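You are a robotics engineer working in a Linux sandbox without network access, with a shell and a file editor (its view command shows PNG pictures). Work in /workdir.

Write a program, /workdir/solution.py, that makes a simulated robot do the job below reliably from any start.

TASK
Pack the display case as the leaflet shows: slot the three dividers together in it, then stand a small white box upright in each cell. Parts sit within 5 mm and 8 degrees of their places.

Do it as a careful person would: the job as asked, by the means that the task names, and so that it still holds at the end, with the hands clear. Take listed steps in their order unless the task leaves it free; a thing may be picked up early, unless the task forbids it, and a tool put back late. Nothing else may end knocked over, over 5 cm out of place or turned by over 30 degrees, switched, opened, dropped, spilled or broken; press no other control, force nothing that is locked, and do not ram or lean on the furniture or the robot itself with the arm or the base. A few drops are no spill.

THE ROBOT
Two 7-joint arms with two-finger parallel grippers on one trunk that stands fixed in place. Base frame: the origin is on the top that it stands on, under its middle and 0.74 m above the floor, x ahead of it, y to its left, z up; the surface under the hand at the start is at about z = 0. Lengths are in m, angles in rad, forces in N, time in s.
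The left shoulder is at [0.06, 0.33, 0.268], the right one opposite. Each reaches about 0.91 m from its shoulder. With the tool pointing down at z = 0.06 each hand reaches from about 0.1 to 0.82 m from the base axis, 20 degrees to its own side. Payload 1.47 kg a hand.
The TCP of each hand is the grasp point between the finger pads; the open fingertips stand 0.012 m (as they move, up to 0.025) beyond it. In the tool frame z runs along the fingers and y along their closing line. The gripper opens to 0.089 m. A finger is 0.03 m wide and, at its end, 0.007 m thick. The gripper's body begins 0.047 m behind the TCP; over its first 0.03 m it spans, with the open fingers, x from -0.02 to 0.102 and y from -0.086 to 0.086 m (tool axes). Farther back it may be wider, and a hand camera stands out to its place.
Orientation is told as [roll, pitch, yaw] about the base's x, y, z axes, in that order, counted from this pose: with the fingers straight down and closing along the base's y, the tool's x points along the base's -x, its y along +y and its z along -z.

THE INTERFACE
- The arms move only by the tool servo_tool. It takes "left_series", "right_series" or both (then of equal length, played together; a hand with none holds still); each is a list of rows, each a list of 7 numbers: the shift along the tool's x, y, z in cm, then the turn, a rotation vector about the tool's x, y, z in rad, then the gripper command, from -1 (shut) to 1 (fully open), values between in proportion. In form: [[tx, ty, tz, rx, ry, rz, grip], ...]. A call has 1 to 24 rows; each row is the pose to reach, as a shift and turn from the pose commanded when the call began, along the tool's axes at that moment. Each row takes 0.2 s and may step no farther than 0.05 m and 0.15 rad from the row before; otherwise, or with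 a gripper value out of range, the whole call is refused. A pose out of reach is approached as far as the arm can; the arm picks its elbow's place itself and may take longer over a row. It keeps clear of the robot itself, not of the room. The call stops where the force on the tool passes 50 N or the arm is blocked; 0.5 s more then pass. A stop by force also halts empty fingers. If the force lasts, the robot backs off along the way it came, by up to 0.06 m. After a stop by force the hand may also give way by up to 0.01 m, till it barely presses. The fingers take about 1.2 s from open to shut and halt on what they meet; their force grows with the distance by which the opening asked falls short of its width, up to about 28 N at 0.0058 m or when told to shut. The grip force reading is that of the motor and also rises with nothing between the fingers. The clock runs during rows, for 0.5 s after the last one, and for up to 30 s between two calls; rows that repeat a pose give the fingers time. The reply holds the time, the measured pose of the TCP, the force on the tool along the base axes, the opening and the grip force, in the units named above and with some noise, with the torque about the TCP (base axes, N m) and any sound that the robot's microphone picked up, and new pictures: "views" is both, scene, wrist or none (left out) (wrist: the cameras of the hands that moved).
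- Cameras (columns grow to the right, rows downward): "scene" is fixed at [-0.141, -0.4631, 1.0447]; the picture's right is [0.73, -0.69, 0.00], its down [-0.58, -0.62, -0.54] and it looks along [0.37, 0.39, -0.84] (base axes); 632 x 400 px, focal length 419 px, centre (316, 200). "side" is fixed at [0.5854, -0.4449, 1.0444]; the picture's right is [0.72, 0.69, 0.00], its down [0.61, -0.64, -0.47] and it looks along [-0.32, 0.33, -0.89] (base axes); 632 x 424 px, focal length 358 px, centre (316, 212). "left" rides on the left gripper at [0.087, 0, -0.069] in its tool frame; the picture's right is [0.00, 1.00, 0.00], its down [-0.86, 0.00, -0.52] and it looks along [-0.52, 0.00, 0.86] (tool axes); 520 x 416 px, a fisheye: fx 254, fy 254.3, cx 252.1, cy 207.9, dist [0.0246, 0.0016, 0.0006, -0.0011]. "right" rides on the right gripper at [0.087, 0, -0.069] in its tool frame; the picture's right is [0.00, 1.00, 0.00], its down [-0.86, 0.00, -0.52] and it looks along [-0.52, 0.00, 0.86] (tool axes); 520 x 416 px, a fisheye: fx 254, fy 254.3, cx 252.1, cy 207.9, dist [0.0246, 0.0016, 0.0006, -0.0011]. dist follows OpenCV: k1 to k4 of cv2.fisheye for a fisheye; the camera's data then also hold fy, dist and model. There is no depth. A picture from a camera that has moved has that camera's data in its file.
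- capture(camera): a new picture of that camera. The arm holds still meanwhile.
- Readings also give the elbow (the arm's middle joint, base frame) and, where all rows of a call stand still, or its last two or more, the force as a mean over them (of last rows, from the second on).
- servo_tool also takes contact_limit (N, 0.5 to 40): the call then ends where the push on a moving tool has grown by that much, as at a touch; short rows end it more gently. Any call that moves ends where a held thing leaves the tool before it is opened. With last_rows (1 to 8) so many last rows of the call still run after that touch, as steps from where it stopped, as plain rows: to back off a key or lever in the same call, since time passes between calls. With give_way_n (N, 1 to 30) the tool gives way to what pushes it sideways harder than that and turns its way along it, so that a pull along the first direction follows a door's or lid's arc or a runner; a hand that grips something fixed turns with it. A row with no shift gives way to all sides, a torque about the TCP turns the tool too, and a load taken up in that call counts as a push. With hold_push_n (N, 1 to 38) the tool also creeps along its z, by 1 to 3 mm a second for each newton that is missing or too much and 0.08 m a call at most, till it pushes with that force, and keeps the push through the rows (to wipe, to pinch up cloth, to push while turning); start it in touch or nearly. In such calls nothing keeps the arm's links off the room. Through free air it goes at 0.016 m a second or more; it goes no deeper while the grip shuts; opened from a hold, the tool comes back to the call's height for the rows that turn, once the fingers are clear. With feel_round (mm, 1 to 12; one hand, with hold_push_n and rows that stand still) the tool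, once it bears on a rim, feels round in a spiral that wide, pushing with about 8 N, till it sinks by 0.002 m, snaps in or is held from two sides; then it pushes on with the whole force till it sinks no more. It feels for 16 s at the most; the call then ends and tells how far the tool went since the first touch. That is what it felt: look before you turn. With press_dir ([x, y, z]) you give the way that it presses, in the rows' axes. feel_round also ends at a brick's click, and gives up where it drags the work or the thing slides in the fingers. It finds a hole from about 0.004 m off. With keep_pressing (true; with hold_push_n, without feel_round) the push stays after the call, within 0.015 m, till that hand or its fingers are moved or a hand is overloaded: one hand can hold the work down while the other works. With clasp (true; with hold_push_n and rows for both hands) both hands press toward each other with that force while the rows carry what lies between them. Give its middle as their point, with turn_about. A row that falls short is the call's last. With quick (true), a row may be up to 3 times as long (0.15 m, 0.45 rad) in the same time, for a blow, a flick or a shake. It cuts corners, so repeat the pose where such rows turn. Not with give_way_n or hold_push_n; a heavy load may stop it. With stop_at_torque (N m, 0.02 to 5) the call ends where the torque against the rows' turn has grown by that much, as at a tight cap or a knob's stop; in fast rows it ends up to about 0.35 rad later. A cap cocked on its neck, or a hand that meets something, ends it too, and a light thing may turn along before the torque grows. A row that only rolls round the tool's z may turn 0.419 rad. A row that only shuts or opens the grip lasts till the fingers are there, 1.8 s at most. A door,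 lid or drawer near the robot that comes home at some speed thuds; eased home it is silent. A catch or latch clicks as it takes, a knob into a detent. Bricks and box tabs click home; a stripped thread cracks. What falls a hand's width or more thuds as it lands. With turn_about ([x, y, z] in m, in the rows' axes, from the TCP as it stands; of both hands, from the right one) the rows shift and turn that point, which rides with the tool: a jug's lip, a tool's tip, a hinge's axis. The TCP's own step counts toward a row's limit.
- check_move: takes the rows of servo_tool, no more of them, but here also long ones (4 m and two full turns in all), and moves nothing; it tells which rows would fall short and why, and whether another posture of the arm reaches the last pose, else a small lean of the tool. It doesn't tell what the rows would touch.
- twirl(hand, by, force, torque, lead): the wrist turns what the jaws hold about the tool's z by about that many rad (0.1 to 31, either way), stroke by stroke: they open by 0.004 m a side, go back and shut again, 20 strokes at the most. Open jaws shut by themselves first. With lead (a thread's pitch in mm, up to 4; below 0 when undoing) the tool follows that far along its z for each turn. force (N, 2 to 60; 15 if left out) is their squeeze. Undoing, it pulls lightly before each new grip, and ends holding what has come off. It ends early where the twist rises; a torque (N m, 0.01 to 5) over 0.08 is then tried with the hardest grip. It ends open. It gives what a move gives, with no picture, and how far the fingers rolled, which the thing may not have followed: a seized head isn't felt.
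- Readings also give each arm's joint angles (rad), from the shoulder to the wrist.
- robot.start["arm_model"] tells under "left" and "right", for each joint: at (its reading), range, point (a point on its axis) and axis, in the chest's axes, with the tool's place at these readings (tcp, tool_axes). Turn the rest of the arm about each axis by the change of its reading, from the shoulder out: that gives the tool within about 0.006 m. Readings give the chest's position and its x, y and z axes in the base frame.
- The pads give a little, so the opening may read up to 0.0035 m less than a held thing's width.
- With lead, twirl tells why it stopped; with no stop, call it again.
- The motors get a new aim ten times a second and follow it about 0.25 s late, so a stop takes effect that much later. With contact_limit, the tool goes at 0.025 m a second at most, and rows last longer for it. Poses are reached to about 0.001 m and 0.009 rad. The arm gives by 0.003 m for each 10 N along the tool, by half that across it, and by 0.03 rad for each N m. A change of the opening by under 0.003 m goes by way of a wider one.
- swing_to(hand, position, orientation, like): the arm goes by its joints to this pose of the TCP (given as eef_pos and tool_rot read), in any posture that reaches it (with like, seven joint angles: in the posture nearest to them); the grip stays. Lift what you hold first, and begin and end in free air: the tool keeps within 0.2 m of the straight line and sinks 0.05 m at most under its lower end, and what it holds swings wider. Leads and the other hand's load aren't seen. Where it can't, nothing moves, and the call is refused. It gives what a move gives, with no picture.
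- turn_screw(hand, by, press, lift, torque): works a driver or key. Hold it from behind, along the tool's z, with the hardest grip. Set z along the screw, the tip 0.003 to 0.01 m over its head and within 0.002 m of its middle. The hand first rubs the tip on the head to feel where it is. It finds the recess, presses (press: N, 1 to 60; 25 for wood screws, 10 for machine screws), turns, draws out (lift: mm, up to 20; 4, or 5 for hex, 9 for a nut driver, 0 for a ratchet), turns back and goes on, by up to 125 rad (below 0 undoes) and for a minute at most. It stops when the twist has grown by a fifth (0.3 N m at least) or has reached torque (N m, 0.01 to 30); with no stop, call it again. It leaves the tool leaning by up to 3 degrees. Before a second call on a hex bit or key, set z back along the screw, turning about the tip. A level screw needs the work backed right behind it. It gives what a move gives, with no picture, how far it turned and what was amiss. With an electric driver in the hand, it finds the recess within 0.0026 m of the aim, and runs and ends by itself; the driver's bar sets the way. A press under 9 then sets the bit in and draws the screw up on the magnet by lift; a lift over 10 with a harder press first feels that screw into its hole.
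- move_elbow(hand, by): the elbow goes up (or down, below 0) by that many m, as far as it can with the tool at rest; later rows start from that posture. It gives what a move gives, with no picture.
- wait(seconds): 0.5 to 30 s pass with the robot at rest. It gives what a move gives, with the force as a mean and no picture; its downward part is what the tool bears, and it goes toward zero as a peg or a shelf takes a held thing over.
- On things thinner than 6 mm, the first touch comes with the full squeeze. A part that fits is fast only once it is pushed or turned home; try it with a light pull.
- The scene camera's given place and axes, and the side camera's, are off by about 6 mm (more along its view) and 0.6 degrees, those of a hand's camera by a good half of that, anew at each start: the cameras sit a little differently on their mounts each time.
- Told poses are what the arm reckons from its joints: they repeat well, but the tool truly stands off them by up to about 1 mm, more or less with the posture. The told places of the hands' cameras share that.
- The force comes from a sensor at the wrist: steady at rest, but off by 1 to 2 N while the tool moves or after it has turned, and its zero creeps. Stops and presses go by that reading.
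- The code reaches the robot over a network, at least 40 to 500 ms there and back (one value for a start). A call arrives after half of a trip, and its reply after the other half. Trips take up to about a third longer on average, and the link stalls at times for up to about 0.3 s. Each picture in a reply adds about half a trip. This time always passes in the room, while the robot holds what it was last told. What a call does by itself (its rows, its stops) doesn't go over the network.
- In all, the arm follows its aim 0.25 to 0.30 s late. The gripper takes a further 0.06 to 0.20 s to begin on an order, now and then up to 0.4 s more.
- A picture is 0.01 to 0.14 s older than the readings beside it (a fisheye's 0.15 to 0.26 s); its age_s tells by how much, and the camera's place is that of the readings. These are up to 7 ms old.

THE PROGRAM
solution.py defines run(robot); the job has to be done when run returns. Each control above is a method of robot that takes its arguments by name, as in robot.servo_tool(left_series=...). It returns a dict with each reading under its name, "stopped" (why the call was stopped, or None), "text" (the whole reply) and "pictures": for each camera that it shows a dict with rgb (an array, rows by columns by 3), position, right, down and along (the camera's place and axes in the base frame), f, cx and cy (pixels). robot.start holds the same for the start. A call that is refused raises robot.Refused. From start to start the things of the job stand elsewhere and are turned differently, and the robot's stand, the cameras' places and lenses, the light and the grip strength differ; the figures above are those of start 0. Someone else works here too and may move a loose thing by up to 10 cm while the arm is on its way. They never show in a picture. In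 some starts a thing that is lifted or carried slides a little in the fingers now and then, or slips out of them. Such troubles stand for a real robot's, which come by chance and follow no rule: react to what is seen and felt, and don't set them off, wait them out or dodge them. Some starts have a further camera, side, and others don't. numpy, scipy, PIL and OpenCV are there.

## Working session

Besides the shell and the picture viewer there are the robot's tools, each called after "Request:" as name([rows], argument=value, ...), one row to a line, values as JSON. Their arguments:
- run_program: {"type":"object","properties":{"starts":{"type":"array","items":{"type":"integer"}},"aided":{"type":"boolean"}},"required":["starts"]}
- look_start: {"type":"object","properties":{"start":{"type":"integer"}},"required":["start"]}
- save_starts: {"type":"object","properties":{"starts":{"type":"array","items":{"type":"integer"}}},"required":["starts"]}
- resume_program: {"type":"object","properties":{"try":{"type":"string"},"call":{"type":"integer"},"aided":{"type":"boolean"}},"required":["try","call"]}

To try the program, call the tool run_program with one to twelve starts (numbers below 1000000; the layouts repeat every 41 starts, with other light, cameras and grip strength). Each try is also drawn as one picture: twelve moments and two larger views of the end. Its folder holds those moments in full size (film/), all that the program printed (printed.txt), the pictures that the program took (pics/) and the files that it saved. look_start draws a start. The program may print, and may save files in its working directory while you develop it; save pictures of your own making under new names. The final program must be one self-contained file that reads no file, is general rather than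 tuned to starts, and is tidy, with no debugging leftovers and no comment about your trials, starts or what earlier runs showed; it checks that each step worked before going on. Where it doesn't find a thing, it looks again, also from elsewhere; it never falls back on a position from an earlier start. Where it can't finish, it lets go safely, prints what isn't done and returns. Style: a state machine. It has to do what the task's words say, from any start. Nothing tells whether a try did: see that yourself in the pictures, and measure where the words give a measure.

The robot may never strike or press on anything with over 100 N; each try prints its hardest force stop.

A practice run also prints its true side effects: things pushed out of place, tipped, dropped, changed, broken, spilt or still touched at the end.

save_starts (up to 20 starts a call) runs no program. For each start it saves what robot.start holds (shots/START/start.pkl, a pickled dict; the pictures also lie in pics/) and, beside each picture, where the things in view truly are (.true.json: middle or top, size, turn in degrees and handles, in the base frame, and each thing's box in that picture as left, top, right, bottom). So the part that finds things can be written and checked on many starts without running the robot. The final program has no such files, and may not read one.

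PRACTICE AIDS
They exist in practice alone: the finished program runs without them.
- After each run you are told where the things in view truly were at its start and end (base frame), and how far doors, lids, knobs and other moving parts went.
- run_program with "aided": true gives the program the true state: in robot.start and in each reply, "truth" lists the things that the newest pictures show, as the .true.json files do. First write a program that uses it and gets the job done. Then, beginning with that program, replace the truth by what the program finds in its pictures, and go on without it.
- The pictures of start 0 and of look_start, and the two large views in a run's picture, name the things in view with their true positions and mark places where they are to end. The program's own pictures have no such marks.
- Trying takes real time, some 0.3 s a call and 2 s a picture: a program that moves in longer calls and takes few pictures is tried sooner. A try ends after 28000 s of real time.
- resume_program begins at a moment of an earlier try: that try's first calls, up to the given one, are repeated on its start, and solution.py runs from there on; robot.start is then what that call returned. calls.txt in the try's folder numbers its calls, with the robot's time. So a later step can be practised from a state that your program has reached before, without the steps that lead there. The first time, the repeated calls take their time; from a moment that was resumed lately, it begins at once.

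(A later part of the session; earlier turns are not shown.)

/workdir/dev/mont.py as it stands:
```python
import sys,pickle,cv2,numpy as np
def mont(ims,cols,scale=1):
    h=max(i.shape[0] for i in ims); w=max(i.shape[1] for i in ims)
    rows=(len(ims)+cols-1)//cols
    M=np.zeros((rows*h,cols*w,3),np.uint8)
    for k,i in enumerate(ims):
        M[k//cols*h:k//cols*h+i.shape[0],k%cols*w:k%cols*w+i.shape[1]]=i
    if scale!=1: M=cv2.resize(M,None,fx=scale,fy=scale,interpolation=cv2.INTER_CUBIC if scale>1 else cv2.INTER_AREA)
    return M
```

```bash
cd /workdir/dev; cat p5_job.py; cat spy.py; cat build.sh; cat logs.py
```

```text
# ------------------------------------------------------------------------------ the job

SURVEYS = ([(angle, 0.36, 0.42, 0.3) for angle in (1.1, 0.45, -0.2, -0.85)],
           [(angle, 0.27, 0.44, 0.1) for angle in (1.5, 0.7, -0.1, -0.9)],
           [(angle, 0.42, 0.46, 0.5) for angle in (0.9, 0.4, -0.1, -0.6)])
# Turn of the hand, its lean, the camera's distance, and the point of the case that it looks at.
CALIBRATION_VIEWS = ((-1.9, 0, 0.20, (0, 0)), (-0.9, 0.4, 0.25, (0.04, 0)), (0, 0, 0.19, (-0.04, 0)),
                     (0.9, -0.15, 0.30, (0, 0)), (1.9, 0.15, 0.21, (0, 0)))
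# Where to aim, along and across, when a part has not gone in.
SECOND_AIMS = 0.0012 * np.array([(0, 0), (0, 0), (0, 1), (0, -1), (1, 0), (-1, 0), (1, 1), (-1, -1)])
MOST_SETBACKS = 25


@dataclass(eq=False)
class Place:
    """Where a part belongs; `pose` is in the frame of the case, whose y points away from the robot."""
    name: str
    kind: str
    pose: np.ndarray
    part: Thing = None


def packing_order():
    def place(name, kind, x=0.0, y=0.0, yaw=0.0):
        return Place(name, kind, upright((x, y, CARD + (SIZES[kind][2] - SIZES["case"][2]) / 2), yaw))

    rows = {"far": ROW_PITCH, "near": -ROW_PITCH, "middle": 0}
    columns = {"left": -COLUMN_PITCH / 2, "right": COLUMN_PITCH / 2}
    return ([place("the short divider", "short divider", yaw=np.pi / 2)]
            + [place(f"the {row} long divider", "long divider", y=rows[row] / 2) for row in ("far", "near")]
            + [place(f"the {row} {column} box", "box", columns[column], rows[row]) for row in rows for column in columns])


class Job:
    """The state machine. Each state is a method that does one step, checks it and returns the next state."""

    def __init__(self, robot):
        readings = dict(robot.start)
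        self.robot = robot
        self.arms = [Arm(robot, name, readings) for name in ("right", "left")]
        self.bench = Bench(self.arms)
        self.places = packing_order()
        self.views = []
        self.surveys = self.setbacks = 0
        self.calibrated = False
        self.stand = None
        self.barred = set()     # transfers that the arms turned out unable to make
        self.place = self.transfer = self.hold = self.goal = None
        self.misses = 0

    def run(self):
        state = self.raise_hands
        while state:
            try:
                state = state()
            except (Setback, self.robot.Refused) as setback:
                print(f"Setback: {setback}")
                self.setbacks += 1
                state = self.recover if self.setbacks < MOST_SETBACKS else self.finish

    @property
    def part(self):
        return self.transfer.part

    # states: getting to know the bench

    def raise_hands(self):
        for arm in self.arms:
            arm.move(at_height(arm.aim, max(SWING_HEIGHT + 0.01, arm.aim[2, 3])))
        for arm in sorted(self.arms, key=lambda arm: -abs(arm.pose[1, 3])):
            arm.swing(arm.parking)
        return self.survey

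    def survey(self):
        self.views = []
        for arm in self.arms:
            self.use(arm)
            arm.asked_opening = FULL_OPENING
            for viewpoint in SURVEYS[self.surveys % len(SURVEYS)]:
                if self.travel(arm.outward(*viewpoint)):
                    self.views.append(arm.look())
        self.surveys += 1
        return self.find_parts if self.calibrated else self.find_case

    def find_case(self):
        self.bench.things = [thing for _, thing in find("case", self.views, [], 1)]
        self.bench.things += [thing for _, thing in find("leaflet", self.views, self.bench.things, 1, 0.65)]
        if len(self.bench.things) < 2 and self.surveys < len(SURVEYS):
            return self.survey
        return self.calibrate_cameras if self.bench.case else self.finish

    def calibrate_cameras(self):
        case = self.bench.case
        for arm in self.arms[::-1]:
            self.use(arm)
            for turn, lean, distance, spot in CALIBRATION_VIEWS:
                target = carry(case.pose, (*spot, case.half[2]))
                pose = view_pose(target, arm.azimuth(target) + turn, lean, distance)
                if self.travel(at_height(pose, max(pose[2, 3], TRAVEL_HEIGHT))):
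                    self.views.append(arm.look())
            if calibrate([view for view in self.views if view.arm is arm], case, self.bench.things) < 80:
                raise Setback(f"the {arm.name} camera does not show the rim of the case well enough")
        self.calibrated = True
        return self.find_parts

    def find_parts(self):
        self.add_found_parts(self.views)
        if any(self.missing(kind) for kind in PARTS) and self.surveys < len(SURVEYS):
            return self.survey
        return self.choose

    def search(self):
        """Looks from higher up at where a part was expected, and over the whole bench if that fails."""
        target = self.part.middle
        self.bench.things.remove(self.part)
        self.arm.asked_opening = FULL_OPENING
        views = [self.arm.look() for turn, lean in ((-0.6, 0.3), (0.6, 0.6))
                 if self.travel(view_pose(target, self.arm.azimuth(target) + turn, lean, 0.38))]
        for box in self.bench.all("box", packed=False):
            near = views and np.linalg.norm(box.middle - target) < 0.2
            if near and likeness("box", np.array([(*box.middle[:2], yaw_of(box.pose))]), views, [])[0] < 0.5:
                self.bench.things.remove(box)
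        if views:
            self.add_found_parts(views)
        self.surveys = 0
        return self.survey if self.missing(self.part.kind) else self.choose

    # states: fetching a part

    def choose(self):
        """Picks the part and the grasp for the next place, so that the later places can be served as well."""
        places = [place for place in self.places if not place.part]
        if not places:
            return self.inspect
        self.place = places[0]
        parts = self.bench.all(self.place.kind, packed=False)
        if not parts:
            return self.finish
        pickups = [self.bench.pickups(part) for part in parts]
        options = [[self.cheapest(part, self.bench.case.pose @ place.pose, ways) for part, ways in zip(parts, pickups)]
                   for place in places[:len(parts)]]
        costs = np.array([[option.cost if option else 100 for option in row] for row in options], float)
        costs[0] *= 1.5
        self.transfer = options[0][linear_sum_assignment(costs)[1][0]] or self.relay(parts, pickups)
        if not self.transfer:
            self.barred.clear()
            raise Setback(f"no arm can bring {self.place.name}")
        return self.approach

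    def approach(self):
        transfer, part = self.transfer, self.part
        self.use(transfer.arm)
        self.arm.asked_opening = approach_opening(part)
        if self.travel(lifted(part, part.pose) @ transfer.grasp):
            if not self.spot_part(0.012):
                self.setbacks += 1
                print(f"The {part.kind} is not where it was.")
                return self.search if self.setbacks < MOST_SETBACKS else self.finish
            if self.rehearse():
                return self.grip
        self.barred.add(transfer.key)
        return self.choose

    def grip(self):
        arm, part, grasp = self.arm, self.part, self.transfer.grasp
        if not arm.move(shifted(part.pose @ grasp, 0.05 * UP)) or not self.spot_part(0.005):
            raise Setback(f"the {part.kind} is not under the hand")
        if not arm.move(shifted(part.pose @ grasp, 0.04 * UP), part.pose @ grasp, step=0.005, contact_limit=5):
            self.barred.add(self.transfer.key)
            raise Setback(f"the fingers did not get down round the {part.kind}")
        arm.settle(part.pose @ grasp)
        arm.set_opening(0)
        view = arm.look()
        if not arm.grips(part):
            raise Setback(f"the fingers closed to {1000 * arm.opening:.0f} mm, not on the {part.kind}")
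        measure(part, view, 0.004, [], (0.002, 0.002, 0.01))
        self.hold, self.misses = Hold(part, view), 0
        return self.lift

    def lift(self):
        start = self.arm.aim
        self.arm.move(shifted(start, 0.03 * UP), step=0.012)
        self.check_grip()
        self.arm.move(lifted(self.part, self.part.pose) @ self.hold.grasp)
        self.check_hold()
        return self.bring

    def bring(self):
        if not self.travel(lifted(self.part, self.transfer.goal) @ self.hold.grasp):
            self.check_grip()
            self.barred.add(self.transfer.key)
            raise Setback(f"no way to carry the {self.part.kind}")
        return self.align if self.transfer.packs else self.set_down

    def set_down(self):
        """Stands the held part on the bench or in the stand."""
        self.check_hold()
        end = self.transfer.goal @ self.hold.grasp
        self.arm.move(shifted(end, 0.125 * UP))
        self.arm.settle(shifted(end, 0.125 * UP))
        self.arm.move(shifted(end, -0.003 * UP), step=0.005, contact_limit=5)
        self.part.pose = self.transfer.goal
        self.let_go()
        return self.choose

    # states: packing it

    def align(self):
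        """Lines the part up just above its place, by what the camera shows of both."""
        arm = self.arm
        above = max(thing.middle[2] + thing.half[2] for thing in self.bench.packing) + 0.012 + self.part.half[2]
        for _ in range(5):
            view = self.check_hold()
            self.measure_packing(view)
            self.goal = self.free_pose() @ frame((*SECOND_AIMS[self.misses], 0))
            distance, angle = apart(view.tool @ inverse(self.hold.grasp), at_height(self.goal, above))
            aim = at_height(self.goal, above) @ self.hold.grasp
            if distance < 0.0012 and angle < 0.012:
                break
            arm.move(aim, step=0.015, rest=1)
            arm.settle(aim)
        return self.insert

    def insert(self):
        arm, part = self.arm, self.part
        seat = self.goal @ self.hold.grasp
        start = at_height(seat, arm.aim[2, 3])
        end = shifted(seat, self.last_height(seat) * UP)
        for stage in (start, *(shifted(seat, height * UP) for height in (0.092, 0.05)), end):
            if not arm.move(stage, step=0.003, contact_limit=4):
                break
            if stage is not end:
                arm.settle(stage)
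        self.check_hold()
        lacking = (arm.pose @ inverse(self.hold.grasp))[2, 3] - self.goal[2, 3]
        if lacking < (0.04 if part.kind == "box" else 0.012):
            return self.release
        self.misses += 1
        print(f"{self.place.name.capitalize()} stopped {1000 * lacking:.0f} mm short.")
        arm.move(at_height(arm.aim, start[2, 3]), step=0.01)
        if self.misses == len(SECOND_AIMS):
            raise Setback(f"{self.place.name} does not go in")
        return self.align

    def release(self):
        self.part.pose, self.part.packed, self.place.part = self.goal, True, self.part
        self.barred.clear()
        self.let_go()
        return self.verify

    def verify(self):
        view = self.arm.look()
        self.measure_packing(view)
        if not self.sits(self.place, view):
            print(f"{self.place.name.capitalize()} does not look right.")
        return self.choose

    def inspect(self):
        return self.finish

    # states: trouble, and the end

    def recover(self):
        """Frees the hand: a part that it still holds goes back to where it came from."""
        if not self.calibrated:
            return self.survey
        if self.hold and self.arm.grips(self.part) and self.transfer.goal is not self.part.pose:
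            self.rise()
            self.transfer = Transfer(self.arm, self.part, self.hold.grasp, self.part.pose, 0, packs=False)
            return self.bring
        self.let_go()
        return self.choose

    def finish(self):
        try:
            self.let_go()
            self.park()
        except (Setback, self.robot.Refused) as setback:
            print(f"Setback: {setback}")
        undone = [place.name for place in self.places if not place.part]
        print("Not in place: " + ", ".join(undone) + "." if undone else "The case is packed.")

    # moves

    def use(self, arm):
        """One arm works at a time; the other waits behind the bench's edge."""
        if arm is not self.arm:
            self.park()
            self.arm = arm

    def park(self):
        arm = self.arm
        if apart(arm.pose, arm.parking)[0] < 0.02:
            return
        if not arm.may_swing(arm.aim):
            gate = arm.outward(arm.side * arm.azimuth(arm.aim[:3, 3]), 0.33, SWING_HEIGHT + 0.02)
            self.travel(gate @ frame(rotvec=(0, 0, -np.clip(arm.span_and_roll(arm.aim)[1], -1.5, 1.5))))
        if not self.travel(arm.parking):
            raise Setback(f"the {arm.name} arm cannot get out of the way")

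    def travel(self, end):
        """Takes the hand, with what it holds, to `end` by a clear way; tells whether it got there."""
        arm = self.arm
        if not np.isfinite(arm.strain(end)):
            return False
        if not self.hold and arm.may_swing(arm.aim) and arm.may_swing(end) and arm.swing(end):
            return True
        path = next(filter(arm.can_follow, self.routes(arm.aim, end, self.hold and self.hold.grasp)), None)
        if path is None or not arm.move(*path, step=0.048):
            return False
        if not self.hold and np.abs(arm.elbow_up(end) - arm.joints).max() > 0.35:
            arm.swing(end)
        return True

    def routes(self, start, end, grasp):
        """A few clear paths; with a grasp, for the hand with the part in it."""
        arm = self.arm
        if grasp is None:
            routes = self.bench.routes(arm, start, arm.joints, end, max(arm.opening, arm.asked_opening))
        else:
            load = load_balls(self.part, grasp)
            routes = self.bench.routes(arm, start, arm.joints, end, 2 * self.part.half[1], load, [self.part])
        return itertools.islice(routes, 10)

    def rehearse(self):
        """Asks the robot whether it can make the whole transfer, before anything is touched."""
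        part, grasp, goal = self.part, self.transfer.grasp, self.transfer.goal
        high = lifted(part, part.pose) @ grasp
        return any(self.arm.can_follow([part.pose @ grasp, high, *path, goal @ grasp])
                   for path in self.routes(high, lifted(part, goal) @ grasp, grasp))

    def rise(self):
        arm = self.arm
        top = lifted(self.part, self.part.pose) @ self.transfer.grasp if self.transfer else arm.aim
        if arm.aim[2, 3] < top[2, 3] - 0.04:
            arm.move(shifted(arm.aim, 0.035 * UP), step=0.01)
        arm.move(at_height(arm.aim, max(arm.aim[2, 3], top[2, 3])))

    def let_go(self):
        """Lowers a held part till it rests on something, opens the fingers and lifts the hand clear."""
        arm = self.arm
        if self.hold and arm.grips(self.part) and not self.part.packed and arm.aim[2, 3] > TRAVEL_HEIGHT:
            arm.move(at_height(arm.aim, 0.08), step=0.005, contact_limit=4)
        if self.transfer:
            arm.set_opening(max(arm.asked_opening, arm.opening + 0.008, 2 * self.part.half[1] + 0.010))
        self.hold = None
        self.rise()

    def last_height(self, seat):
        """How far above `seat` the way down ends: the fingers do not fit in beside a packed box."""
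        fingers = placed_balls(seat, hand_balls(2 * self.part.half[1]))
        beside = [box for box in self.bench.all("box", packed=True) if (box.distance(fingers[:, :3]) < fingers[:, 3]).any()]
        lowest = (fingers[:, 2] - fingers[:, 3]).min()
        return max([box.middle[2] + box.half[2] + 0.001 - lowest for box in beside], default=-0.004)

    # checks and measurements

    def check_grip(self):
        if not self.arm.grips(self.part):
            raise Setback(f"the {self.part.kind} slipped out of the fingers")

    def check_hold(self):
        """Takes a picture and finds in it how the part sits in the fingers."""
        view = self.arm.look()
        self.check_grip()
        if self.hold.update(view) < 0.5:
            raise Setback(f"the {self.part.kind} has slid too far in the fingers")
        return view

    def spot_part(self, reach):
        """Measures the part from above; tells whether it is there."""
        part = copy.copy(self.part)
        marks = measure(part, self.arm.look(), reach, [thing for thing in self.bench.things if thing is not self.part])
        ends = {mark.along[1] for mark in marks if abs(mark.along[1]) > 0.5}
        if len(marks) < 8 or len(ends) < (2 if part.kind == "box" else 1):
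            return False
        self.part.pose = part.pose
        return True

    def measure_packing(self, view):
        """Measures the case and its dividers; what is out of sight is taken to have moved with the case."""
        case, hiders = self.bench.case, list(self.bench.things)
        if self.hold:
            hiders[hiders.index(self.part)] = Thing(self.part.kind, view.tool @ inverse(self.hold.grasp))
        before = case.pose
        measure(case, view, 0.005, hiders, (0.001, 0.001, 0.005))
        for thing in self.bench.all("", packed=True):
            thing.pose = case.pose @ inverse(before) @ thing.pose
        for divider in self.bench.all("divider", packed=True):
            swivel = 0.03 if divider.kind == "long divider" else 0.003
            measure(divider, view, 0.008, hiders, (1e-5, 0.0004, swivel))

    def free_pose(self):
        """The pose that leaves the part the most play in its place."""
        case, pose = self.bench.case, self.place.pose
        if self.place.kind == "box":
            x, y = pose[:2, 3]
            walls = [(side * (case.half[1] - CARD / 2), 0) for side in (-1, 1)]
            for divider in self.bench.all("long divider", packed=True):
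                local = inverse(case.pose) @ divider.pose
                turn = wrap(yaw_of(local), np.pi)
                walls.append((local[1, 3] + turn * x, turn))
            middle, turn = np.mean(sorted(walls, key=lambda wall: abs(wall[0] - y))[:2], axis=0)
            pose = upright((x, middle, pose[2, 3]), turn)
        pose = case.pose @ pose
        return min(pose, pose @ HALF_TURN, key=lambda option: apart(option, self.transfer.goal)[1])

    def sits(self, place, view):
        marks = measure(place.part, view, 0.005, self.bench.things, (0.002, 0.002, 0.03))
        return len(marks) >= 3

    # bookkeeping

    def missing(self, kind):
        return sum(place.kind == kind for place in self.places) - len(self.bench.all(kind))

    def add_found_parts(self, views):
        things = self.bench.things
        if not self.stand:
            for _, self.stand in find("stand", views, things, 1, 0.45):
                things += [Thing(kind, self.stand.pose @ frame((0, y, 0))) for kind, y in STAND_SLOTS]
        for kind in PARTS:
            if self.missing(kind) and (self.stand or kind == "box"):
                things += [thing for _, thing in find(kind, views, things, self.missing(kind))]

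    def cheapest(self, part, goal, pickups):
        return self.bench.cheapest_transfer(part, goal, pickups, self.barred)

    def relay(self, parts, pickups):
        """A transfer that stands a box on a free spot which both arms reach."""
        spots = sorted(lattice(np.arange(0.25, 0.52, 0.03), np.arange(-0.3, 0.31, 0.03), [0.03]),
                       key=lambda spot: np.hypot(spot[0] - 0.35, spot[1]))
        free = [spot for spot in spots if all(thing.distance(spot) > 0.1 for thing in [*self.bench.things, self.stand])]
        options = [self.cheapest(part, standing("box", (*spot[:2], yaw)).pose, ways)
                   for part, ways in zip(parts, pickups) if part.kind == "box" for spot in free[:2] for yaw in (0, np.pi / 2)]
        best = min(filter(None, options), key=lambda option: option.cost, default=None)
        return best and replace(best, packs=False)


def run(robot):
    Job(robot).run()


# ---- development only
import pickle,time,traceback
np.set_printoptions(precision=1,suppress=True,linewidth=220)
LOG=[];OUT=[];CUR={'tag':''};_print=print
def say(*a): OUT.append(' '.join(str(x) for x in a))
def print(*a): say('>>>',*a);_print(*a)
def _things(T):
    out=[]
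    for t in T or []:
        k={'display case':'case','small white box':'box'}.get(t['name'],t['name'])
        if k in SIZES: out.append(Thing(k,upright(t['centre'],np.radians(t['yaw']))));out[-1].tilt=t['tilt']
    return out
class Spy:
    def __init__(s,r): s.r=r;s.start=r.start;s.Refused=r.Refused
    def __getattr__(s,n):
        def call(**k):
            try: r=getattr(s.r,n)(**k)
            except s.Refused as e: say('   refused',n,str(e)[:150]);raise
            if r.get('truth'): CUR['truth']=r['truth']
            if n=='check_move':
                if 'short' in r['text']: say('   check:',r['text'][:30],r['text'].partition('(')[2][:90])
            elif n=='capture':
                J=CUR['job'];a=[a for a in J.arms if a.name==k['camera']][0];p=dict(r['pictures'][a.name]);p['png']=cv2.imencode('.png',p.pop('rgb'))[1]
                LOG.append(dict(tag=CUR['tag'],name=a.name,pic=p,truth=r.get('truth'),mount=a.camera_mount,cal=a.camera_error,things=[(t.kind,t.pose,t.packed) for t in J.bench.things],part=J.transfer and (J.part.kind,J.part.pose),grasp=J.hold and J.hold.grasp,rd={k:v for k,v in a.readings.items() if k not in('pictures','truth','text','arm_model')}))
            else:
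                h=k.get('hand') or('left' if 'left_series' in k else 'right')
                if r.get('stopped'): say('   stop',r['stopped'][11:75],np.array(r[h+'_eef_pos'])*1e3,'F',r[h+'_force'],'M',r[h+'_moment'])
            if r.get('heard'): say('   HEARD',r['heard'])
            return r
        return call
_update=Hold.update
def _u(s,v):
    a=_update(s,v);sl=np.r_[s.slide[:3]*1e3,np.degrees(s.slide[3:])]
    if a<.75 or np.abs(sl-getattr(s,'last',0)).max()>1.2: say(f'   hold #{len(LOG)-1} {a:.2f}',sl)
    s.last=sl;return a
Hold.update=_u
def _near(kind,p):
    c=[t for t in _things(CUR.get('truth')) if t.kind==kind]
    return min(c,key=lambda t:np.linalg.norm(t.middle-p)) if c else None
def _rel(a,b): d=inverse(a)@b;return np.r_[d[:3,3]*1e3,np.degrees(wrap(yaw_of(d),np.pi))]
def _wrap(name):
    f=getattr(Job,name)
    def g(J):
        CUR['tag']=name;t0=time.time();r=f(J);a=J.arm;pre=f"{a.readings['clock']:.0f} #{len(LOG)-1} {name}"
        if name=='calibrate_cameras': say(pre,*[np.r_[b.camera_error[:3]*1e3,np.degrees(b.camera_error[3:6])*10,b.camera_error[6]*1e3] for b in J.arms],J.bench.case.middle*1e3,round(np.degrees(yaw_of(J.bench.case.pose)),2))
        if name in('find_parts','search'): say(pre,[(t.kind[:2],*(t.middle[:2]*1e3).round().astype(int).tolist()) for t in J.bench.things if not t.packed])
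        if name=='choose' and r==J.approach: t=J.transfer;say(pre,J.place.name,t.arm.name,f'cost {t.cost:.1f} lean {np.arcsin(t.grasp[2,0]):.1f} off {t.grasp[0,3]*1e3:.0f}',t.part.middle[:2]*1e3,'' if t.packs else 'RELAY')
        if name=='verify':
            C=J.bench.case;t=_near(J.part.kind,J.part.middle);c=_near('case',C.middle)
            say('  ',pre,'seen',_rel(C.pose@J.place.pose,J.part.pose),*(('true',_rel(c.pose@J.place.pose,t.pose),t.tilt) if t and c else ()),'div',*[_rel(C.pose@p.pose,p.part.pose)[1::2] for p in J.places[:3] if p.part])
        return r
    setattr(Job,name,g)
for _n in 'raise_hands survey find_case calibrate_cameras find_parts search choose approach grip lift bring set_down align insert release verify inspect recover finish press straighten'.split():
    if hasattr(Job,_n): _wrap(_n)
def run(robot):
    t0=time.time()
    try:
        CUR['job']=J=Job(Spy(robot));J.run()
    except Exception: say(traceback.format_exc());raise
    finally:
        say('real s',round(time.time()-t0),'cpu',round(time.process_time()));pickle.dump(LOG,open('log.pkl','wb'));open('out.txt','w').write('\n'.join(OUT)+'\n')
cd /workdir/dev; cat p1_geometry.py p2_arm.py p3_plan.py p4_vision.py p5_job.py $1 > ../solution.py; python -m py_compile ../solution.py && wc -l ../solution.py
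import pickle,numpy as np,cv2
from mont import mont
def log(s,run='010'):
    L=pickle.load(open(f'/workdir/runs/{run}_start{s}/log.pkl','rb'))
    for l in L:
        if 'png' in l['pic']: l['pic']['rgb']=cv2.imdecode(l['pic'].pop('png'),1)
    return L
def bgr(p): return np.ascontiguousarray(p['rgb'][...,::-1])
```

```bash
cd /workdir; ls runs | tail -15; cat runs/012_start18/out.txt; echo; cat runs/012_start2/out.txt; df -h . | tail -1
```

```text
008_start29
009_start0
009_start18
009_start29
010_start0
010_start18
010_start2
010_start22
010_start29
010_start33
010_start6
010_start8
011_start0
012_start18
012_start2
118 #15 calibrate_cameras [ 1.9 -3.8 -0.2 -1.8  1.3 -1.3 -3.5] [ 1.3  1.5 -3.7 -1.1 -0.6  1.2 -2.6] [ 284.4 -249.1   40. ] -89.94
118 #15 find_parts [('ca', 284, -249), ('le', 584, -116), ('sh', 156, 121), ('lo', 206, 84), ('lo', 256, 46), ('bo', 454, -496), ('bo', 68, -554), ('bo', 446, -627), ('bo', 431, -722), ('bo', 305, -640), ('bo', 310, -483)]
118 #15 choose the short divider right cost 0.1 lean 0.0 off 0 [156.4 120.7] 
   stop row 19 (right hand): the force on the tool changed by as much as [ 284.1 -249.5   85.7] F [0.2, 0.0, 0.2] M [-0.01, -0.05, 0.0]
   233 #24 verify seen [-0.   0.7 -0.   0.1] true [-1.  0.  0.  0.] 0 div [0.7 0.1]
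233 #24 choose the far long divider right cost 0.5 lean 0.0 off -30 [206.   83.5] 
   hold #29 0.88 [ 1.1 -0.1 -2.4  2.6 -0.1]
   stop row 18 (right hand): the force on the tool changed by as much as [ 312.4 -217.4   87.9] F [-0.3, 0.0, 0.3] M [0.01, -0.01, 0.01]
   320 #32 verify seen [ 0.  -0.6 -0.   0.2] true [-1.   0.5  0.   0. ] 0 div [0.4 0.1] [-0.6  0.2]
320 #32 choose the near long divider left cost 0.7 lean 0.0 off 30 [255.6  46.3] 
   check: left hand would fall short: ro row 15: the arm would meet the robot's body; short by 0.007 m and 0.995 rad; another postu
   check: left hand would fall short: ro row 18: the arm would meet the robot's body; short by 0.007 m and 1.606 rad; another postu
   check: left hand would fall short: ro row 20: the arm would meet the robot's body; short by 0.036 m and 0.0 rad; another posture
   check: left hand would fall short: ro row 20: the arm would meet the robot's body; short by 0.008 m and 0.0 rad; another posture
   check: left hand would fall short: ro row 18: the arm would meet the robot's body; short by 0.003 m and 0.524 rad; another postu
   check: left hand would fall short: ro row 15: the arm would meet the robot's body; short by 0.001 m and 0.122 rad; another postu
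   check: left hand would fall short: ro row 21: the arm would meet the robot's body; short by 0.018 m and 1.71 rad; another postur
   check: left hand would fall short: ro row 20: the arm would meet the robot's body; short by 0.008 m and 0.0 rad; another posture
   check: left hand would fall short: ro row 18: the arm would meet the robot's body; short by 0.004 m and 0.838 rad; another postu
   check: left hand would fall short: ro row 15: the arm would meet the robot's body; short by 0.004 m and 0.401 rad; another postu
330 #32 choose the near long divider left cost 0.7 lean 0.0 off -30 [255.6  46.3] 
   stop row 18 (left hand): the force on the tool changed by as much as  [ 256.5 -280.7   84.8] F [-0.2, -0.4, 0.5] M [-0.07, -0.04, 0.02]
   423 #40 verify seen [ 0.   2.  -0.  -0.8] true [ 0.   1.5  0.  -1. ] 0 div [1.3 0.2] [-0.3  0.3] [ 2.  -0.8]
423 #40 choose the far left box right cost 0.0 lean 0.0 off 0 [ 454.  -495.6] 
   hold #45 0.80 [-0.8 -0.1 -8.7 -0.6  0.3]
   stop row 18 (right hand): the force on the tool changed by as much as [ 340.4 -188.7  127.7] F [0.0, 0.0, 0.6] M [0.03, 0.09, 0.03]
   hold #48 0.72 [-6.3  0.2 -6.2  5.6  0.3]
   523 #49 verify seen [ 0.2 -0.2 -0.  -0.3] true [-1.   0.   0.5  0. ] 0 div [1.  0.3] [-0.6  0.5] [ 1.9 -0.7]
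523 #49 choose the far right box right cost 0.0 lean 0.0 off 0 [ 446.2 -626.7] 
   stop row 18 (right hand): the force on the tool changed by as much as [ 340.9 -311.2  119.6] F [-0.1, 0.2, 0.2] M [-0.03, 0.0, 0.01]
   hold #56 0.83 [-2.7 -0.   1.3  7.6 -0. ]
   607 #57 verify seen [-0.9  0.1 -0.   0.1] true [-1.   0.   0.5  0. ] 0 div [1.8 0.1] [-0.6  0.5] [ 1.7 -0.4]
607 #57 choose the near left box right cost 0.1 lean 0.0 off 0 [ 431.2 -721.8] 
   stop row 17 (right hand): the force on the tool changed by as much as [ 228.7 -189.3  123.7] F [0.0, -0.3, 0.4] M [0.06, 0.05, 0.01]
   hold #64 0.78 [ 2.6  0.  -2.8 -6.7  0.4]
   688 #65 verify seen [ 0.9  1.7 -0.  -0.4] true [0.  2.  0.5 0. ] 0 div [1.5 0.1] [0.1 0.2] [ 2.1 -0.6]
688 #65 choose the near right box right cost 0.8 lean 0.0 off 0 [ 304.6 -640.2] 
   check: right hand would fall short: r row 24: joint 7 at its end (1 is at the shoulder); short by 0.004 m and 1.274 rad; another
   check: right hand would fall short: r row 17: joint 2, 7 at its end (1 is at the shoulder); short by 0.004 m and 0.611 rad; anot
   check: right hand would fall short: r row 24: the arm would meet the robot's body; short by 0.002 m and 1.274 rad; another postu
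   check: right hand would fall short: r row 13: joint 2, 7 at its end (1 is at the shoulder); short by 0.002 m and 0.244 rad; anot
   check: right hand would fall short: r row 24: joint 7 at its end (1 is at the shoulder); short by 0.004 m and 1.274 rad; another
   check: right hand would fall short: r row 17: joint 2, 7 at its end (1 is at the shoulder); short by 0.004 m and 0.611 rad; anot
   check: right hand would fall short: r row 24: the arm would meet the robot's body; short by 0.002 m and 1.274 rad; another postu
   check: right hand would fall short: r row 13: joint 2, 7 at its end (1 is at the shoulder); short by 0.002 m and 0.244 rad; anot
   check: right hand would fall short: r row 24: joint 7 at its end (1 is at the shoulder); short by 0.004 m and 1.274 rad; another
   check: right hand would fall short: r row 24: joint 7 at its end (1 is at the shoulder); short by 0.004 m and 1.274 rad; another
688 #65 choose the near right box right cost 0.8 lean 0.0 off 0 [ 304.6 -640.2] 
   check: right hand would fall short: r row 24: joint 7 at its end (1 is at the shoulder); short by 0.004 m and 1.274 rad; another
   check: right hand would fall short: r row 17: joint 2, 7 at its end (1 is at the shoulder); short by 0.004 m and 0.611 rad; anot
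   check: right hand would fall short: r row 24: the arm would meet the robot's body; short by 0.002 m and 1.274 rad; another postu
   check: right hand would fall short: r row 13: joint 2, 7 at its end (1 is at the shoulder); short by 0.002 m and 0.244 rad; anot
   check: right hand would fall short: r row 24: joint 7 at its end (1 is at the shoulder); short by 0.004 m and 1.274 rad; another
   check: right hand would fall short: r row 17: joint 2, 7 at its end (1 is at the shoulder); short by 0.004 m and 0.611 rad; anot
   check: right hand would fall short: r row 24: the arm would meet the robot's body; short by 0.002 m and 1.274 rad; another postu
   check: right hand would fall short: r row 13: joint 2, 7 at its end (1 is at the shoulder); short by 0.002 m and 0.244 rad; anot
   check: right hand would fall short: r row 24: joint 7 at its end (1 is at the shoulder); short by 0.004 m and 1.274 rad; another
   check: right hand would fall short: r row 24: joint 7 at its end (1 is at the shoulder); short by 0.004 m and 1.274 rad; another
688 #65 choose the near right box right cost 1.0 lean 0.2 off -2 [ 304.6 -640.2] 
   check: right hand would fall short: r row 24: joint 7 at its end (1 is at the shoulder); short by 0.004 m and 1.257 rad; another
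   check: right hand would fall short: r row 17: the arm would meet the robot's body; short by 0.002 m and 0.576 rad; another postu
   check: right hand would fall short: r row 24: joint 7 at its end (1 is at the shoulder); short by 0.002 m and 1.257 rad; another
   check: right hand would fall short: r row 24: joint 7 at its end (1 is at the shoulder); short by 0.004 m and 1.257 rad; another
   check: right hand would fall short: r row 17: the arm would meet the robot's body; short by 0.002 m and 0.576 rad; another postu
   check: right hand would fall short: r row 24: joint 7 at its end (1 is at the shoulder); short by 0.002 m and 1.257 rad; another
   check: right hand would fall short: r row 24: joint 7 at its end (1 is at the shoulder); short by 0.004 m and 1.257 rad; another
   check: right hand would fall short: r row 24: joint 7 at its end (1 is at the shoulder); short by 0.004 m and 1.257 rad; another
   check: right hand would fall short: r row 17: the arm would meet the robot's body; short by 0.002 m and 0.628 rad; another postu
   check: right hand would fall short: r row 24: joint 7 at its end (1 is at the shoulder); short by 0.002 m and 1.257 rad; another
688 #65 choose the near right box right cost 1.0 lean -0.2 off 2 [ 304.6 -640.2] 
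   check: right hand would fall short: r row 24: joint 2, 7 at its end (1 is at the shoulder); short by 0.004 m and 1.274 rad; anot
   check: right hand would fall short: r row 17: joint 2, 7 at its end (1 is at the shoulder); short by 0.004 m and 0.82 rad; anoth
   check: right hand would fall short: r row 24: joint 2, 7 at its end (1 is at the shoulder); short by 0.003 m and 1.274 rad; anot
   check: right hand would fall short: r row 13: joint 2, 7 at its end (1 is at the shoulder); short by 0.004 m and 0.559 rad; anot
   check: right hand would fall short: r row 24: joint 2, 7 at its end (1 is at the shoulder); short by 0.004 m and 1.274 rad; anot
   check: right hand would fall short: r row 17: joint 2, 7 at its end (1 is at the shoulder); short by 0.004 m and 0.82 rad; anoth
   check: right hand would fall short: r row 24: joint 2, 7 at its end (1 is at the shoulder); short by 0.003 m and 1.274 rad; anot
   check: right hand would fall short: r row 13: joint 2, 7 at its end (1 is at the shoulder); short by 0.003 m and 0.559 rad; anot
   check: right hand would fall short: r row 24: joint 2, 7 at its end (1 is at the shoulder); short by 0.005 m and 1.274 rad; anot
   check: right hand would fall short: r row 13: joint 2, 7 at its end (1 is at the shoulder); short by 0.004 m and 0.646 rad; anot
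688 #65 choose the near right box right cost 0.8 lean 0.0 off 0 [ 309.5 -482.6] 
   stop row 19 (right hand): the force on the tool changed by as much as [ 227.5 -310.8  119.8] F [-0.2, -0.3, 0.7] M [0.04, -0.01, 0.02]
   hold #72 0.81 [-2.   0.   1.4  6.5 -0.1]
   789 #73 verify seen [-0.3  0.  -0.  -0.9] true [-1.   1.   0.5 -1. ] 0 div [1.5 0.1] [0.2 0.1] [ 2.1 -0.6]
789 #73 choose the middle left box right cost 0.0 lean 0.0 off 0 [ 304.6 -640.2] 
   check: right hand would fall short: r row 23: the arm would meet the robot's body; short by 0.004 m and 1.274 rad; another postu
   check: right hand would fall short: r row 18: joint 2, 7 at its end (1 is at the shoulder); short by 0.018 m and 0.017 rad; anot
   check: right hand would fall short: r row 23: the arm would meet the robot's body; short by 0.004 m and 1.239 rad; another postu
   check: right hand would fall short: r row 18: joint 2, 7 at its end (1 is at the shoulder); short by 0.025 m and 0.0 rad; anothe
   check: right hand would fall short: r row 23: the arm would meet the robot's body; short by 0.004 m and 1.257 rad; another postu
   check: right hand would fall short: r row 18: joint 2, 7 at its end (1 is at the shoulder); short by 0.009 m and 0.0 rad; anothe
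   check: right hand would fall short: r row 23: the arm would meet the robot's body; short by 0.004 m and 1.239 rad; another postu
   check: right hand would fall short: r row 18: joint 2, 7 at its end (1 is at the shoulder); short by 0.016 m and 0.0 rad; anothe
   check: right hand would fall short: r row 23: the arm would meet the robot's body; short by 0.004 m and 1.239 rad; another postu
   check: right hand would fall short: r row 17: joint 2, 7 at its end (1 is at the shoulder); short by 0.002 m and 0.052 rad; anot
796 #74 choose the middle left box right cost 0.1 lean 0.0 off 0 [  68.5 -554. ] 
>>> Setback: the box is not under the hand
816 #76 choose the middle left box right cost 0.1 lean 0.0 off 0 [  70.5 -552.7] 
>>> Setback: the box is not under the hand
828 #78 choose the middle left box right cost 0.1 lean 0.0 off 0 [  70.5 -552.7] 
>>> Setback: the box is not under the hand
841 #80 choose the middle left box right cost 0.1 lean 0.0 off 0 [  70.4 -552.8] 
   hold #85 0.84 [-0.1  0.1 -5.7 -0.4 -0.1]
   920 #88 verify seen [-0.2  1.5 -0.   0.2] true [-1.   2.   0.5  0. ] 0 div [1.5 0.1] [ 0.2 -0.3] [ 2.  -0.6]
920 #88 choose the middle right box right cost 0.0 lean 0.0 off 0 [ 304.5 -639.3] 
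   check: right hand would fall short: r row 24: joint 7 at its end (1 is at the shoulder); short by 0.004 m and 1.274 rad; another
   check: right hand would fall short: r row 17: joint 2, 7 at its end (1 is at the shoulder); short by 0.003 m and 0.646 rad; anot
   check: right hand would fall short: r row 24: the arm would meet the robot's body; short by 0.002 m and 1.274 rad; another postu
   check: right hand would fall short: r row 13: joint 2, 7 at its end (1 is at the shoulder); short by 0.002 m and 0.279 rad; anot
   check: right hand would fall short: r row 24: joint 7 at its end (1 is at the shoulder); short by 0.004 m and 1.274 rad; another
   check: right hand would fall short: r row 17: joint 2, 7 at its end (1 is at the shoulder); short by 0.003 m and 0.646 rad; anot
   check: right hand would fall short: r row 24: the arm would meet the robot's body; short by 0.002 m and 1.274 rad; another postu
   check: right hand would fall short: r row 13: joint 2, 7 at its end (1 is at the shoulder); short by 0.002 m and 0.262 rad; anot
   check: right hand would fall short: r row 24: joint 7 at its end (1 is at the shoulder); short by 0.004 m and 1.274 rad; another
   check: right hand would fall short: r row 17: joint 2, 7 at its end (1 is at the shoulder); short by 0.003 m and 0.663 rad; anot
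920 #88 choose the middle right box right cost 0.0 lean 0.0 off 0 [ 304.5 -639.3] 
   check: right hand would fall short: r row 24: joint 7 at its end (1 is at the shoulder); short by 0.004 m and 1.274 rad; another
   check: right hand would fall short: r row 17: joint 2, 7 at its end (1 is at the shoulder); short by 0.003 m and 0.646 rad; anot
   check: right hand would fall short: r row 24: the arm would meet the robot's body; short by 0.002 m and 1.274 rad; another postu
   check: right hand would fall short: r row 13: joint 2, 7 at its end (1 is at the shoulder); short by 0.002 m and 0.279 rad; anot
   check: right hand would fall short: r row 24: joint 7 at its end (1 is at the shoulder); short by 0.004 m and 1.274 rad; another
   check: right hand would fall short: r row 17: joint 2, 7 at its end (1 is at the shoulder); short by 0.003 m and 0.646 rad; anot
   check: right hand would fall short: r row 24: the arm would meet the robot's body; short by 0.002 m and 1.274 rad; another postu
   check: right hand would fall short: r row 13: joint 2, 7 at its end (1 is at the shoulder); short by 0.002 m and 0.262 rad; anot
   check: right hand would fall short: r row 24: joint 7 at its end (1 is at the shoulder); short by 0.004 m and 1.274 rad; another
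   check: right hand would fall short: r row 17: joint 2, 7 at its end (1 is at the shoulder); short by 0.003 m and 0.663 rad; anot
920 #88 choose the middle right box right cost 0.4 lean 0.0 off 0 [ 304.5 -639.3] 
   hold #92 0.96 [  0.2  -0.  -13.4   0.6   0.1]
   hold #95 0.82 [  1.4  -0.  -12.   -3.3   0.4]
   1004 #96 verify seen [ 0.5  0.5 -0.  -0.5] true [-1.   1.   0.5  0. ] 0 div [1.5 0.1] [ 0.2 -0.3] [ 2.  -0.6]
>>> The case is packed.
real s 1159 cpu 177

125 #16 calibrate_cameras [ 2.3 -3.8 -5.3 -7.3  3.4  2.3  1.3] [ 0.5  1.4 -4.8 -4.4  2.2 -1.8 -4.8] [285.  250.3  40. ] -89.98
125 #16 find_parts [('ca', 285, 250), ('le', 597, 205), ('sh', 326, 537), ('lo', 383, 512), ('lo', 439, 487), ('bo', 87, 114), ('bo', 561, -69), ('bo', 329, -273), ('bo', 226, -154), ('bo', 398, 31), ('bo', 454, -221)]
125 #16 choose the short divider left cost 0.1 lean 0.0 off 0 [326.  537.5] 
   stop row 17 (left hand): the force on the tool changed by as much as  [285.6 251.3  89.6] F [-0.2, -1.2, -0.8] M [0.01, -0.03, 0.07]
   253 #27 verify seen [ 0.   1.3  0.  -0.3] true [0. 0. 0. 0.] 0 div [ 1.3 -0.3]
253 #27 choose the far long divider left cost 0.5 lean 0.0 off -30 [382.5 512.1] 
   hold #31 0.92 [ 1.  -0.1 -2.3  3.1 -0.1]
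   stop row 19 (left hand): the force on the tool changed by as much as  [313.9 283.5  87.9] F [0.0, -0.1, 1.1] M [0.0, 0.02, 0.01]
   322 #35 verify seen [-0.  -1.6  0.  -0.2] true [-1.  -0.5  0.   0. ] 0 div [ 1. -0.] [-1.6 -0.2]
322 #35 choose the near long divider left cost 0.7 lean 0.0 off -30 [439.  486.6] 
   stop row 19 (left hand): the force on the tool changed by as much as  [258.7 219.2  85.4] F [-0.2, -0.2, 0.4] M [-0.06, -0.02, 0.0]
   400 #43 verify seen [ 0.   1.8  0.  -0.2] true [1.  0.5 0.  0. ] 0 div [2.3 0.1] [-0.7 -0.1] [ 1.8 -0.2]
400 #43 choose the far left box left cost 0.0 lean 0.0 off 0 [398.2  30.8] 
   hold #47 0.97 [-0.2  0.  -6.3  0.5 -0. ]
   stop row 19 (left hand): the force on the tool changed by as much as  [343.4 311.6 125. ] F [-0.3, 0.2, 0.7] M [-0.05, 0.0, -0.01]
   hold #50 0.85 [-2.9  0.1 -5.6  9.3  0.1]
   468 #51 verify seen [-0.3  0.3  0.  -0.1] true [0.  0.  0.5 0. ] 0 div [0.8 0.1] [-0.6  0. ] [ 1.7 -0.1]
468 #51 choose the far right box right cost 0.0 lean 0.0 off 0 [ 329.1 -272.6] 
   check: right hand would fall short: r row 23: joint 7 at its end (1 is at the shoulder); short by 0.006 m and 2.077 rad; another
   check: right hand would fall short: r row 17: the arm would meet the robot's body; short by 0.007 m and 1.815 rad; another postu
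   check: right hand would fall short: r row 23: joint 7 at its end (1 is at the shoulder); short by 0.007 m and 2.077 rad; another
   check: right hand would fall short: r row 13: the arm would meet the robot's body; short by 0.005 m and 1.623 rad; another postu
   check: right hand would fall short: r row 23: joint 7 at its end (1 is at the shoulder); short by 0.006 m and 2.077 rad; another
   check: right hand would fall short: r row 17: the arm would meet the robot's body; short by 0.007 m and 1.815 rad; another postu
   check: right hand would fall short: r row 23: joint 7 at its end (1 is at the shoulder); short by 0.007 m and 2.077 rad; another
   check: right hand would fall short: r row 13: the arm would meet the robot's body; short by 0.005 m and 1.623 rad; another postu
   check: right hand would fall short: r row 23: joint 7 at its end (1 is at the shoulder); short by 0.007 m and 2.077 rad; another
   check: right hand would fall short: r row 17: the arm would meet the robot's body; short by 0.007 m and 1.815 rad; another postu
488 #52 choose the far right box right cost 0.0 lean 0.0 off 0 [ 328.6 -272.9] 
   stop row 19 (right hand): the force on the tool changed by as much as [343.3 190.9 119.9] F [-0.1, -0.5, 0.0] M [0.06, -0.01, 0.02]
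   hold #59 0.79 [ 2.2 -0.  -0.3 -3.9  0.4]
   565 #60 verify seen [-0.7  0.2  0.  -1.5] true [-1.   1.   0.5 -2. ] 0 div [0.6 0.1] [-0.6  0. ] [ 1.2 -0.3]
565 #60 choose the near left box left cost 0.8 lean 0.0 off 0 [ 226.4 -154.3] 
   hold #64 0.93 [ -1.1  -0.1 -10.5  -0.8   0.5]
   hold #65 0.91 [ -0.2  -0.1 -10.3   0.5   0.5]
   stop row 18 (left hand): the force on the tool changed by as much as  [231.  312.8 129.2] F [0.0, -0.3, 0.4] M [0.07, 0.07, 0.01]
   hold #68 0.87 [-2.4  0.  -9.1  8.8  0.3]
   665 #69 verify seen [-0.   3.2  0.  -0.2] true [1.  3.  0.5 0. ] 0 div [1.2 0.1] [ 0.2 -0.2] [ 2.2 -1.2]
665 #69 choose the near right box right cost 0.0 lean 0.0 off 0 [560.5 -69.3] 
   hold #73 0.95 [-0.3  0.1 -5.2 -0.2 -0.5]
   hold #74 0.82 [ -1.1   0.  -10.2  -1.   -0.2]
   stop row 18 (right hand): the force on the tool changed by as much as [230.4 192.6 128.5] F [0.0, 0.1, 0.8] M [-0.01, -0.01, 0.0]
   hold #76 0.82 [-2.4  0.  -8.2  5.  -0. ]
   754 #77 verify seen [-0.1  0.3  0.  -0.9] true [-1.   1.   0.5 -1. ] 0 div [1.  0.1] [ 0.6 -0.1] [ 2.2 -1.2]
754 #77 choose the middle left box left cost 0.1 lean 0.0 off 0 [ 87.4 114.4] 
   hold #82 0.91 [-0.1  0.  -3.2 -0.   0. ]
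   hold #84 0.88 [-0.9  0.2 -1.9  5.5 -0.2]
   837 #85 verify seen [-0.4  0.2  0.  -0.2] true [0.  1.  0.5 0. ] 0 div [1.4 0.1] [-0.3 -1.1] [ 1.5 -1.2]
837 #85 choose the middle right box right cost 0.0 lean 0.0 off 0 [ 454.  -220.8] 
   check: right hand would fall short: r row 22: the arm would meet the robot's body; short by 0.013 m and 2.251 rad; another postu
   check: right hand would fall short: r row 17: the arm would meet the robot's body; short by 0.007 m and 1.868 rad; another postu
   check: right hand would fall short: r row 23: the arm would meet the robot's body; short by 0.006 m and 2.182 rad; another postu
   check: right hand would fall short: r row 13: the arm would meet the robot's body; short by 0.007 m and 1.641 rad; another postu
   check: right hand would fall short: r row 22: the arm would meet the robot's body; short by 0.013 m and 2.251 rad; another postu
   check: right hand would fall short: r row 17: the arm would meet the robot's body; short by 0.007 m and 1.868 rad; another postu
   check: right hand would fall short: r row 23: the arm would meet the robot's body; short by 0.006 m and 2.182 rad; another postu
   check: right hand would fall short: r row 13: the arm would meet the robot's body; short by 0.007 m and 1.658 rad; another postu
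   check: right hand would fall short: r row 22: the arm would meet the robot's body; short by 0.013 m and 2.251 rad; another postu
   check: right hand would fall short: r row 17: the arm would meet the robot's body; short by 0.007 m and 1.85 rad; another postur
855 #86 choose the middle right box right cost 0.0 lean 0.0 off 0 [ 455.1 -221.4] 
   check: right hand would fall short: r row 24: joint 7 at its end (1 is at the shoulder); short by 0.0 m and 0.942 rad; another p
   check: right hand would fall short: r row 17: joint 7 at its end (1 is at the shoulder); short by 0.0 m and 0.942 rad; another p
   check: right hand would fall short: r row 24: joint 7 at its end (1 is at the shoulder); short by 0.0 m and 0.942 rad; another p
   check: right hand would fall short: r row 13: joint 7 at its end (1 is at the shoulder); short by 0.002 m and 0.942 rad; another
   check: right hand would fall short: r row 24: joint 7 at its end (1 is at the shoulder); short by 0.0 m and 0.942 rad; another p
   check: right hand would fall short: r row 17: joint 7 at its end (1 is at the shoulder); short by 0.0 m and 0.96 rad; another po
   check: right hand would fall short: r row 24: joint 7 at its end (1 is at the shoulder); short by 0.0 m and 0.942 rad; another p
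   check: right hand would fall short: r row 13: joint 7 at its end (1 is at the shoulder); short by 0.0 m and 0.96 rad; another po
   check: right hand would fall short: r row 24: joint 7 at its end (1 is at the shoulder); short by 0.0 m and 0.942 rad; another p
   check: right hand would fall short: r row 17: joint 7 at its end (1 is at the shoulder); short by 0.002 m and 0.942 rad; another
855 #86 choose the middle right box right cost 0.5 lean 0.2 off 2 [ 455.1 -221.4] 
   check: right hand would fall short: r row 24: joint 7 at its end (1 is at the shoulder); short by 0.0 m and 0.925 rad; another p
   check: right hand would fall short: r row 17: joint 7 at its end (1 is at the shoulder); short by 0.0 m and 0.942 rad; another p
   check: right hand would fall short: r row 24: joint 7 at its end (1 is at the shoulder); short by 0.0 m and 0.925 rad; another p
   check: right hand would fall short: r row 13: joint 7 at its end (1 is at the shoulder); short by 0.0 m and 0.942 rad; another p
   check: right hand would fall short: r row 24: joint 7 at its end (1 is at the shoulder); short by 0.0 m and 0.925 rad; another p
   check: right hand would fall short: r row 17: joint 7 at its end (1 is at the shoulder); short by 0.0 m and 0.925 rad; another p
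   check: right hand would fall short: r row 24: joint 7 at its end (1 is at the shoulder); short by 0.0 m and 0.925 rad; another p
   check: right hand would fall short: r row 13: joint 7 at its end (1 is at the shoulder); short by 0.0 m and 0.942 rad; another p
   check: right hand would fall short: r row 24: joint 7 at its end (1 is at the shoulder); short by 0.0 m and 0.925 rad; another p
   check: right hand would fall short: r row 17: joint 7 at its end (1 is at the shoulder); short by 0.0 m and 0.942 rad; another p
855 #86 choose the middle right box right cost 0.5 lean 0.2 off -2 [ 455.1 -221.4] 
>>> The box is not where it was.
878 #89 search [('ca', 286, 251), ('le', 597, 205), ('bo', 455, -220)]
878 #89 choose the middle right box right cost 0.0 lean 0.0 off 0 [ 454.5 -220.5] 
   check: right hand would fall short: r row 23: the arm would meet the robot's body; short by 0.006 m and 2.199 rad; another postu
   check: right hand would fall short: r row 17: the arm would meet the robot's body; short by 0.007 m and 1.868 rad; another postu
   check: right hand would fall short: r row 23: the arm would meet the robot's body; short by 0.006 m and 2.182 rad; another postu
   check: right hand would fall short: r row 13: the arm would meet the robot's body; short by 0.007 m and 1.641 rad; another postu
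   check: right hand would fall short: r row 23: the arm would meet the robot's body; short by 0.006 m and 2.199 rad; another postu
   check: right hand would fall short: r row 17: the arm would meet the robot's body; short by 0.007 m and 1.868 rad; another postu
   check: right hand would fall short: r row 23: the arm would meet the robot's body; short by 0.006 m and 2.182 rad; another postu
   check: right hand would fall short: r row 13: the arm would meet the robot's body; short by 0.007 m and 1.641 rad; another postu
   check: right hand would fall short: r row 23: the arm would meet the robot's body; short by 0.006 m and 2.199 rad; another postu
   check: right hand would fall short: r row 17: the arm would meet the robot's body; short by 0.007 m and 1.85 rad; another postur
893 #90 choose the middle right box right cost 0.0 lean 0.0 off 0 [ 454.8 -221.4] 
   hold #94 0.70 [ 0.6 -0.  -0.1  0.8  0. ]
   stop row 4 (right hand): the force on the tool changed by as much as  [285.7 193.5 207.4] F [-0.1, 0.1, 0.2] M [0.06, 0.03, 0.0]
>>> The middle right box stopped 89 mm short.
   stop row 4 (right hand): the force on the tool changed by as much as  [285.7 193.3 205.7] F [0.1, 0.1, 0.3] M [-0.04, 0.06, -0.01]
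>>> The middle right box stopped 87 mm short.
   stop row 4 (right hand): the force on the tool changed by as much as  [287.6 193.3 207.4] F [0.2, 0.2, 0.0] M [0.04, 0.05, 0.0]
>>> The middle right box stopped 89 mm short.
   stop row 4 (right hand): the force on the tool changed by as much as  [285.4 193.  207.2] F [0.0, 0.5, 0.2] M [0.0, 0.03, 0.01]
>>> The middle right box stopped 89 mm short.
   hold #107 0.77 [ 1.6 -0.1  1.2 -4.8  0.3]
   1060 #108 verify seen [ 0.7  0.5  0.  -1.2] true [ 0.   1.   0.5 -1. ] 0 div [1.4 0.1] [-0.3 -1.1] [ 1.5 -1.2]
>>> The case is packed.
real s 1222 cpu 201
/dev/vda        252G  2.2G   79G   3% /
```

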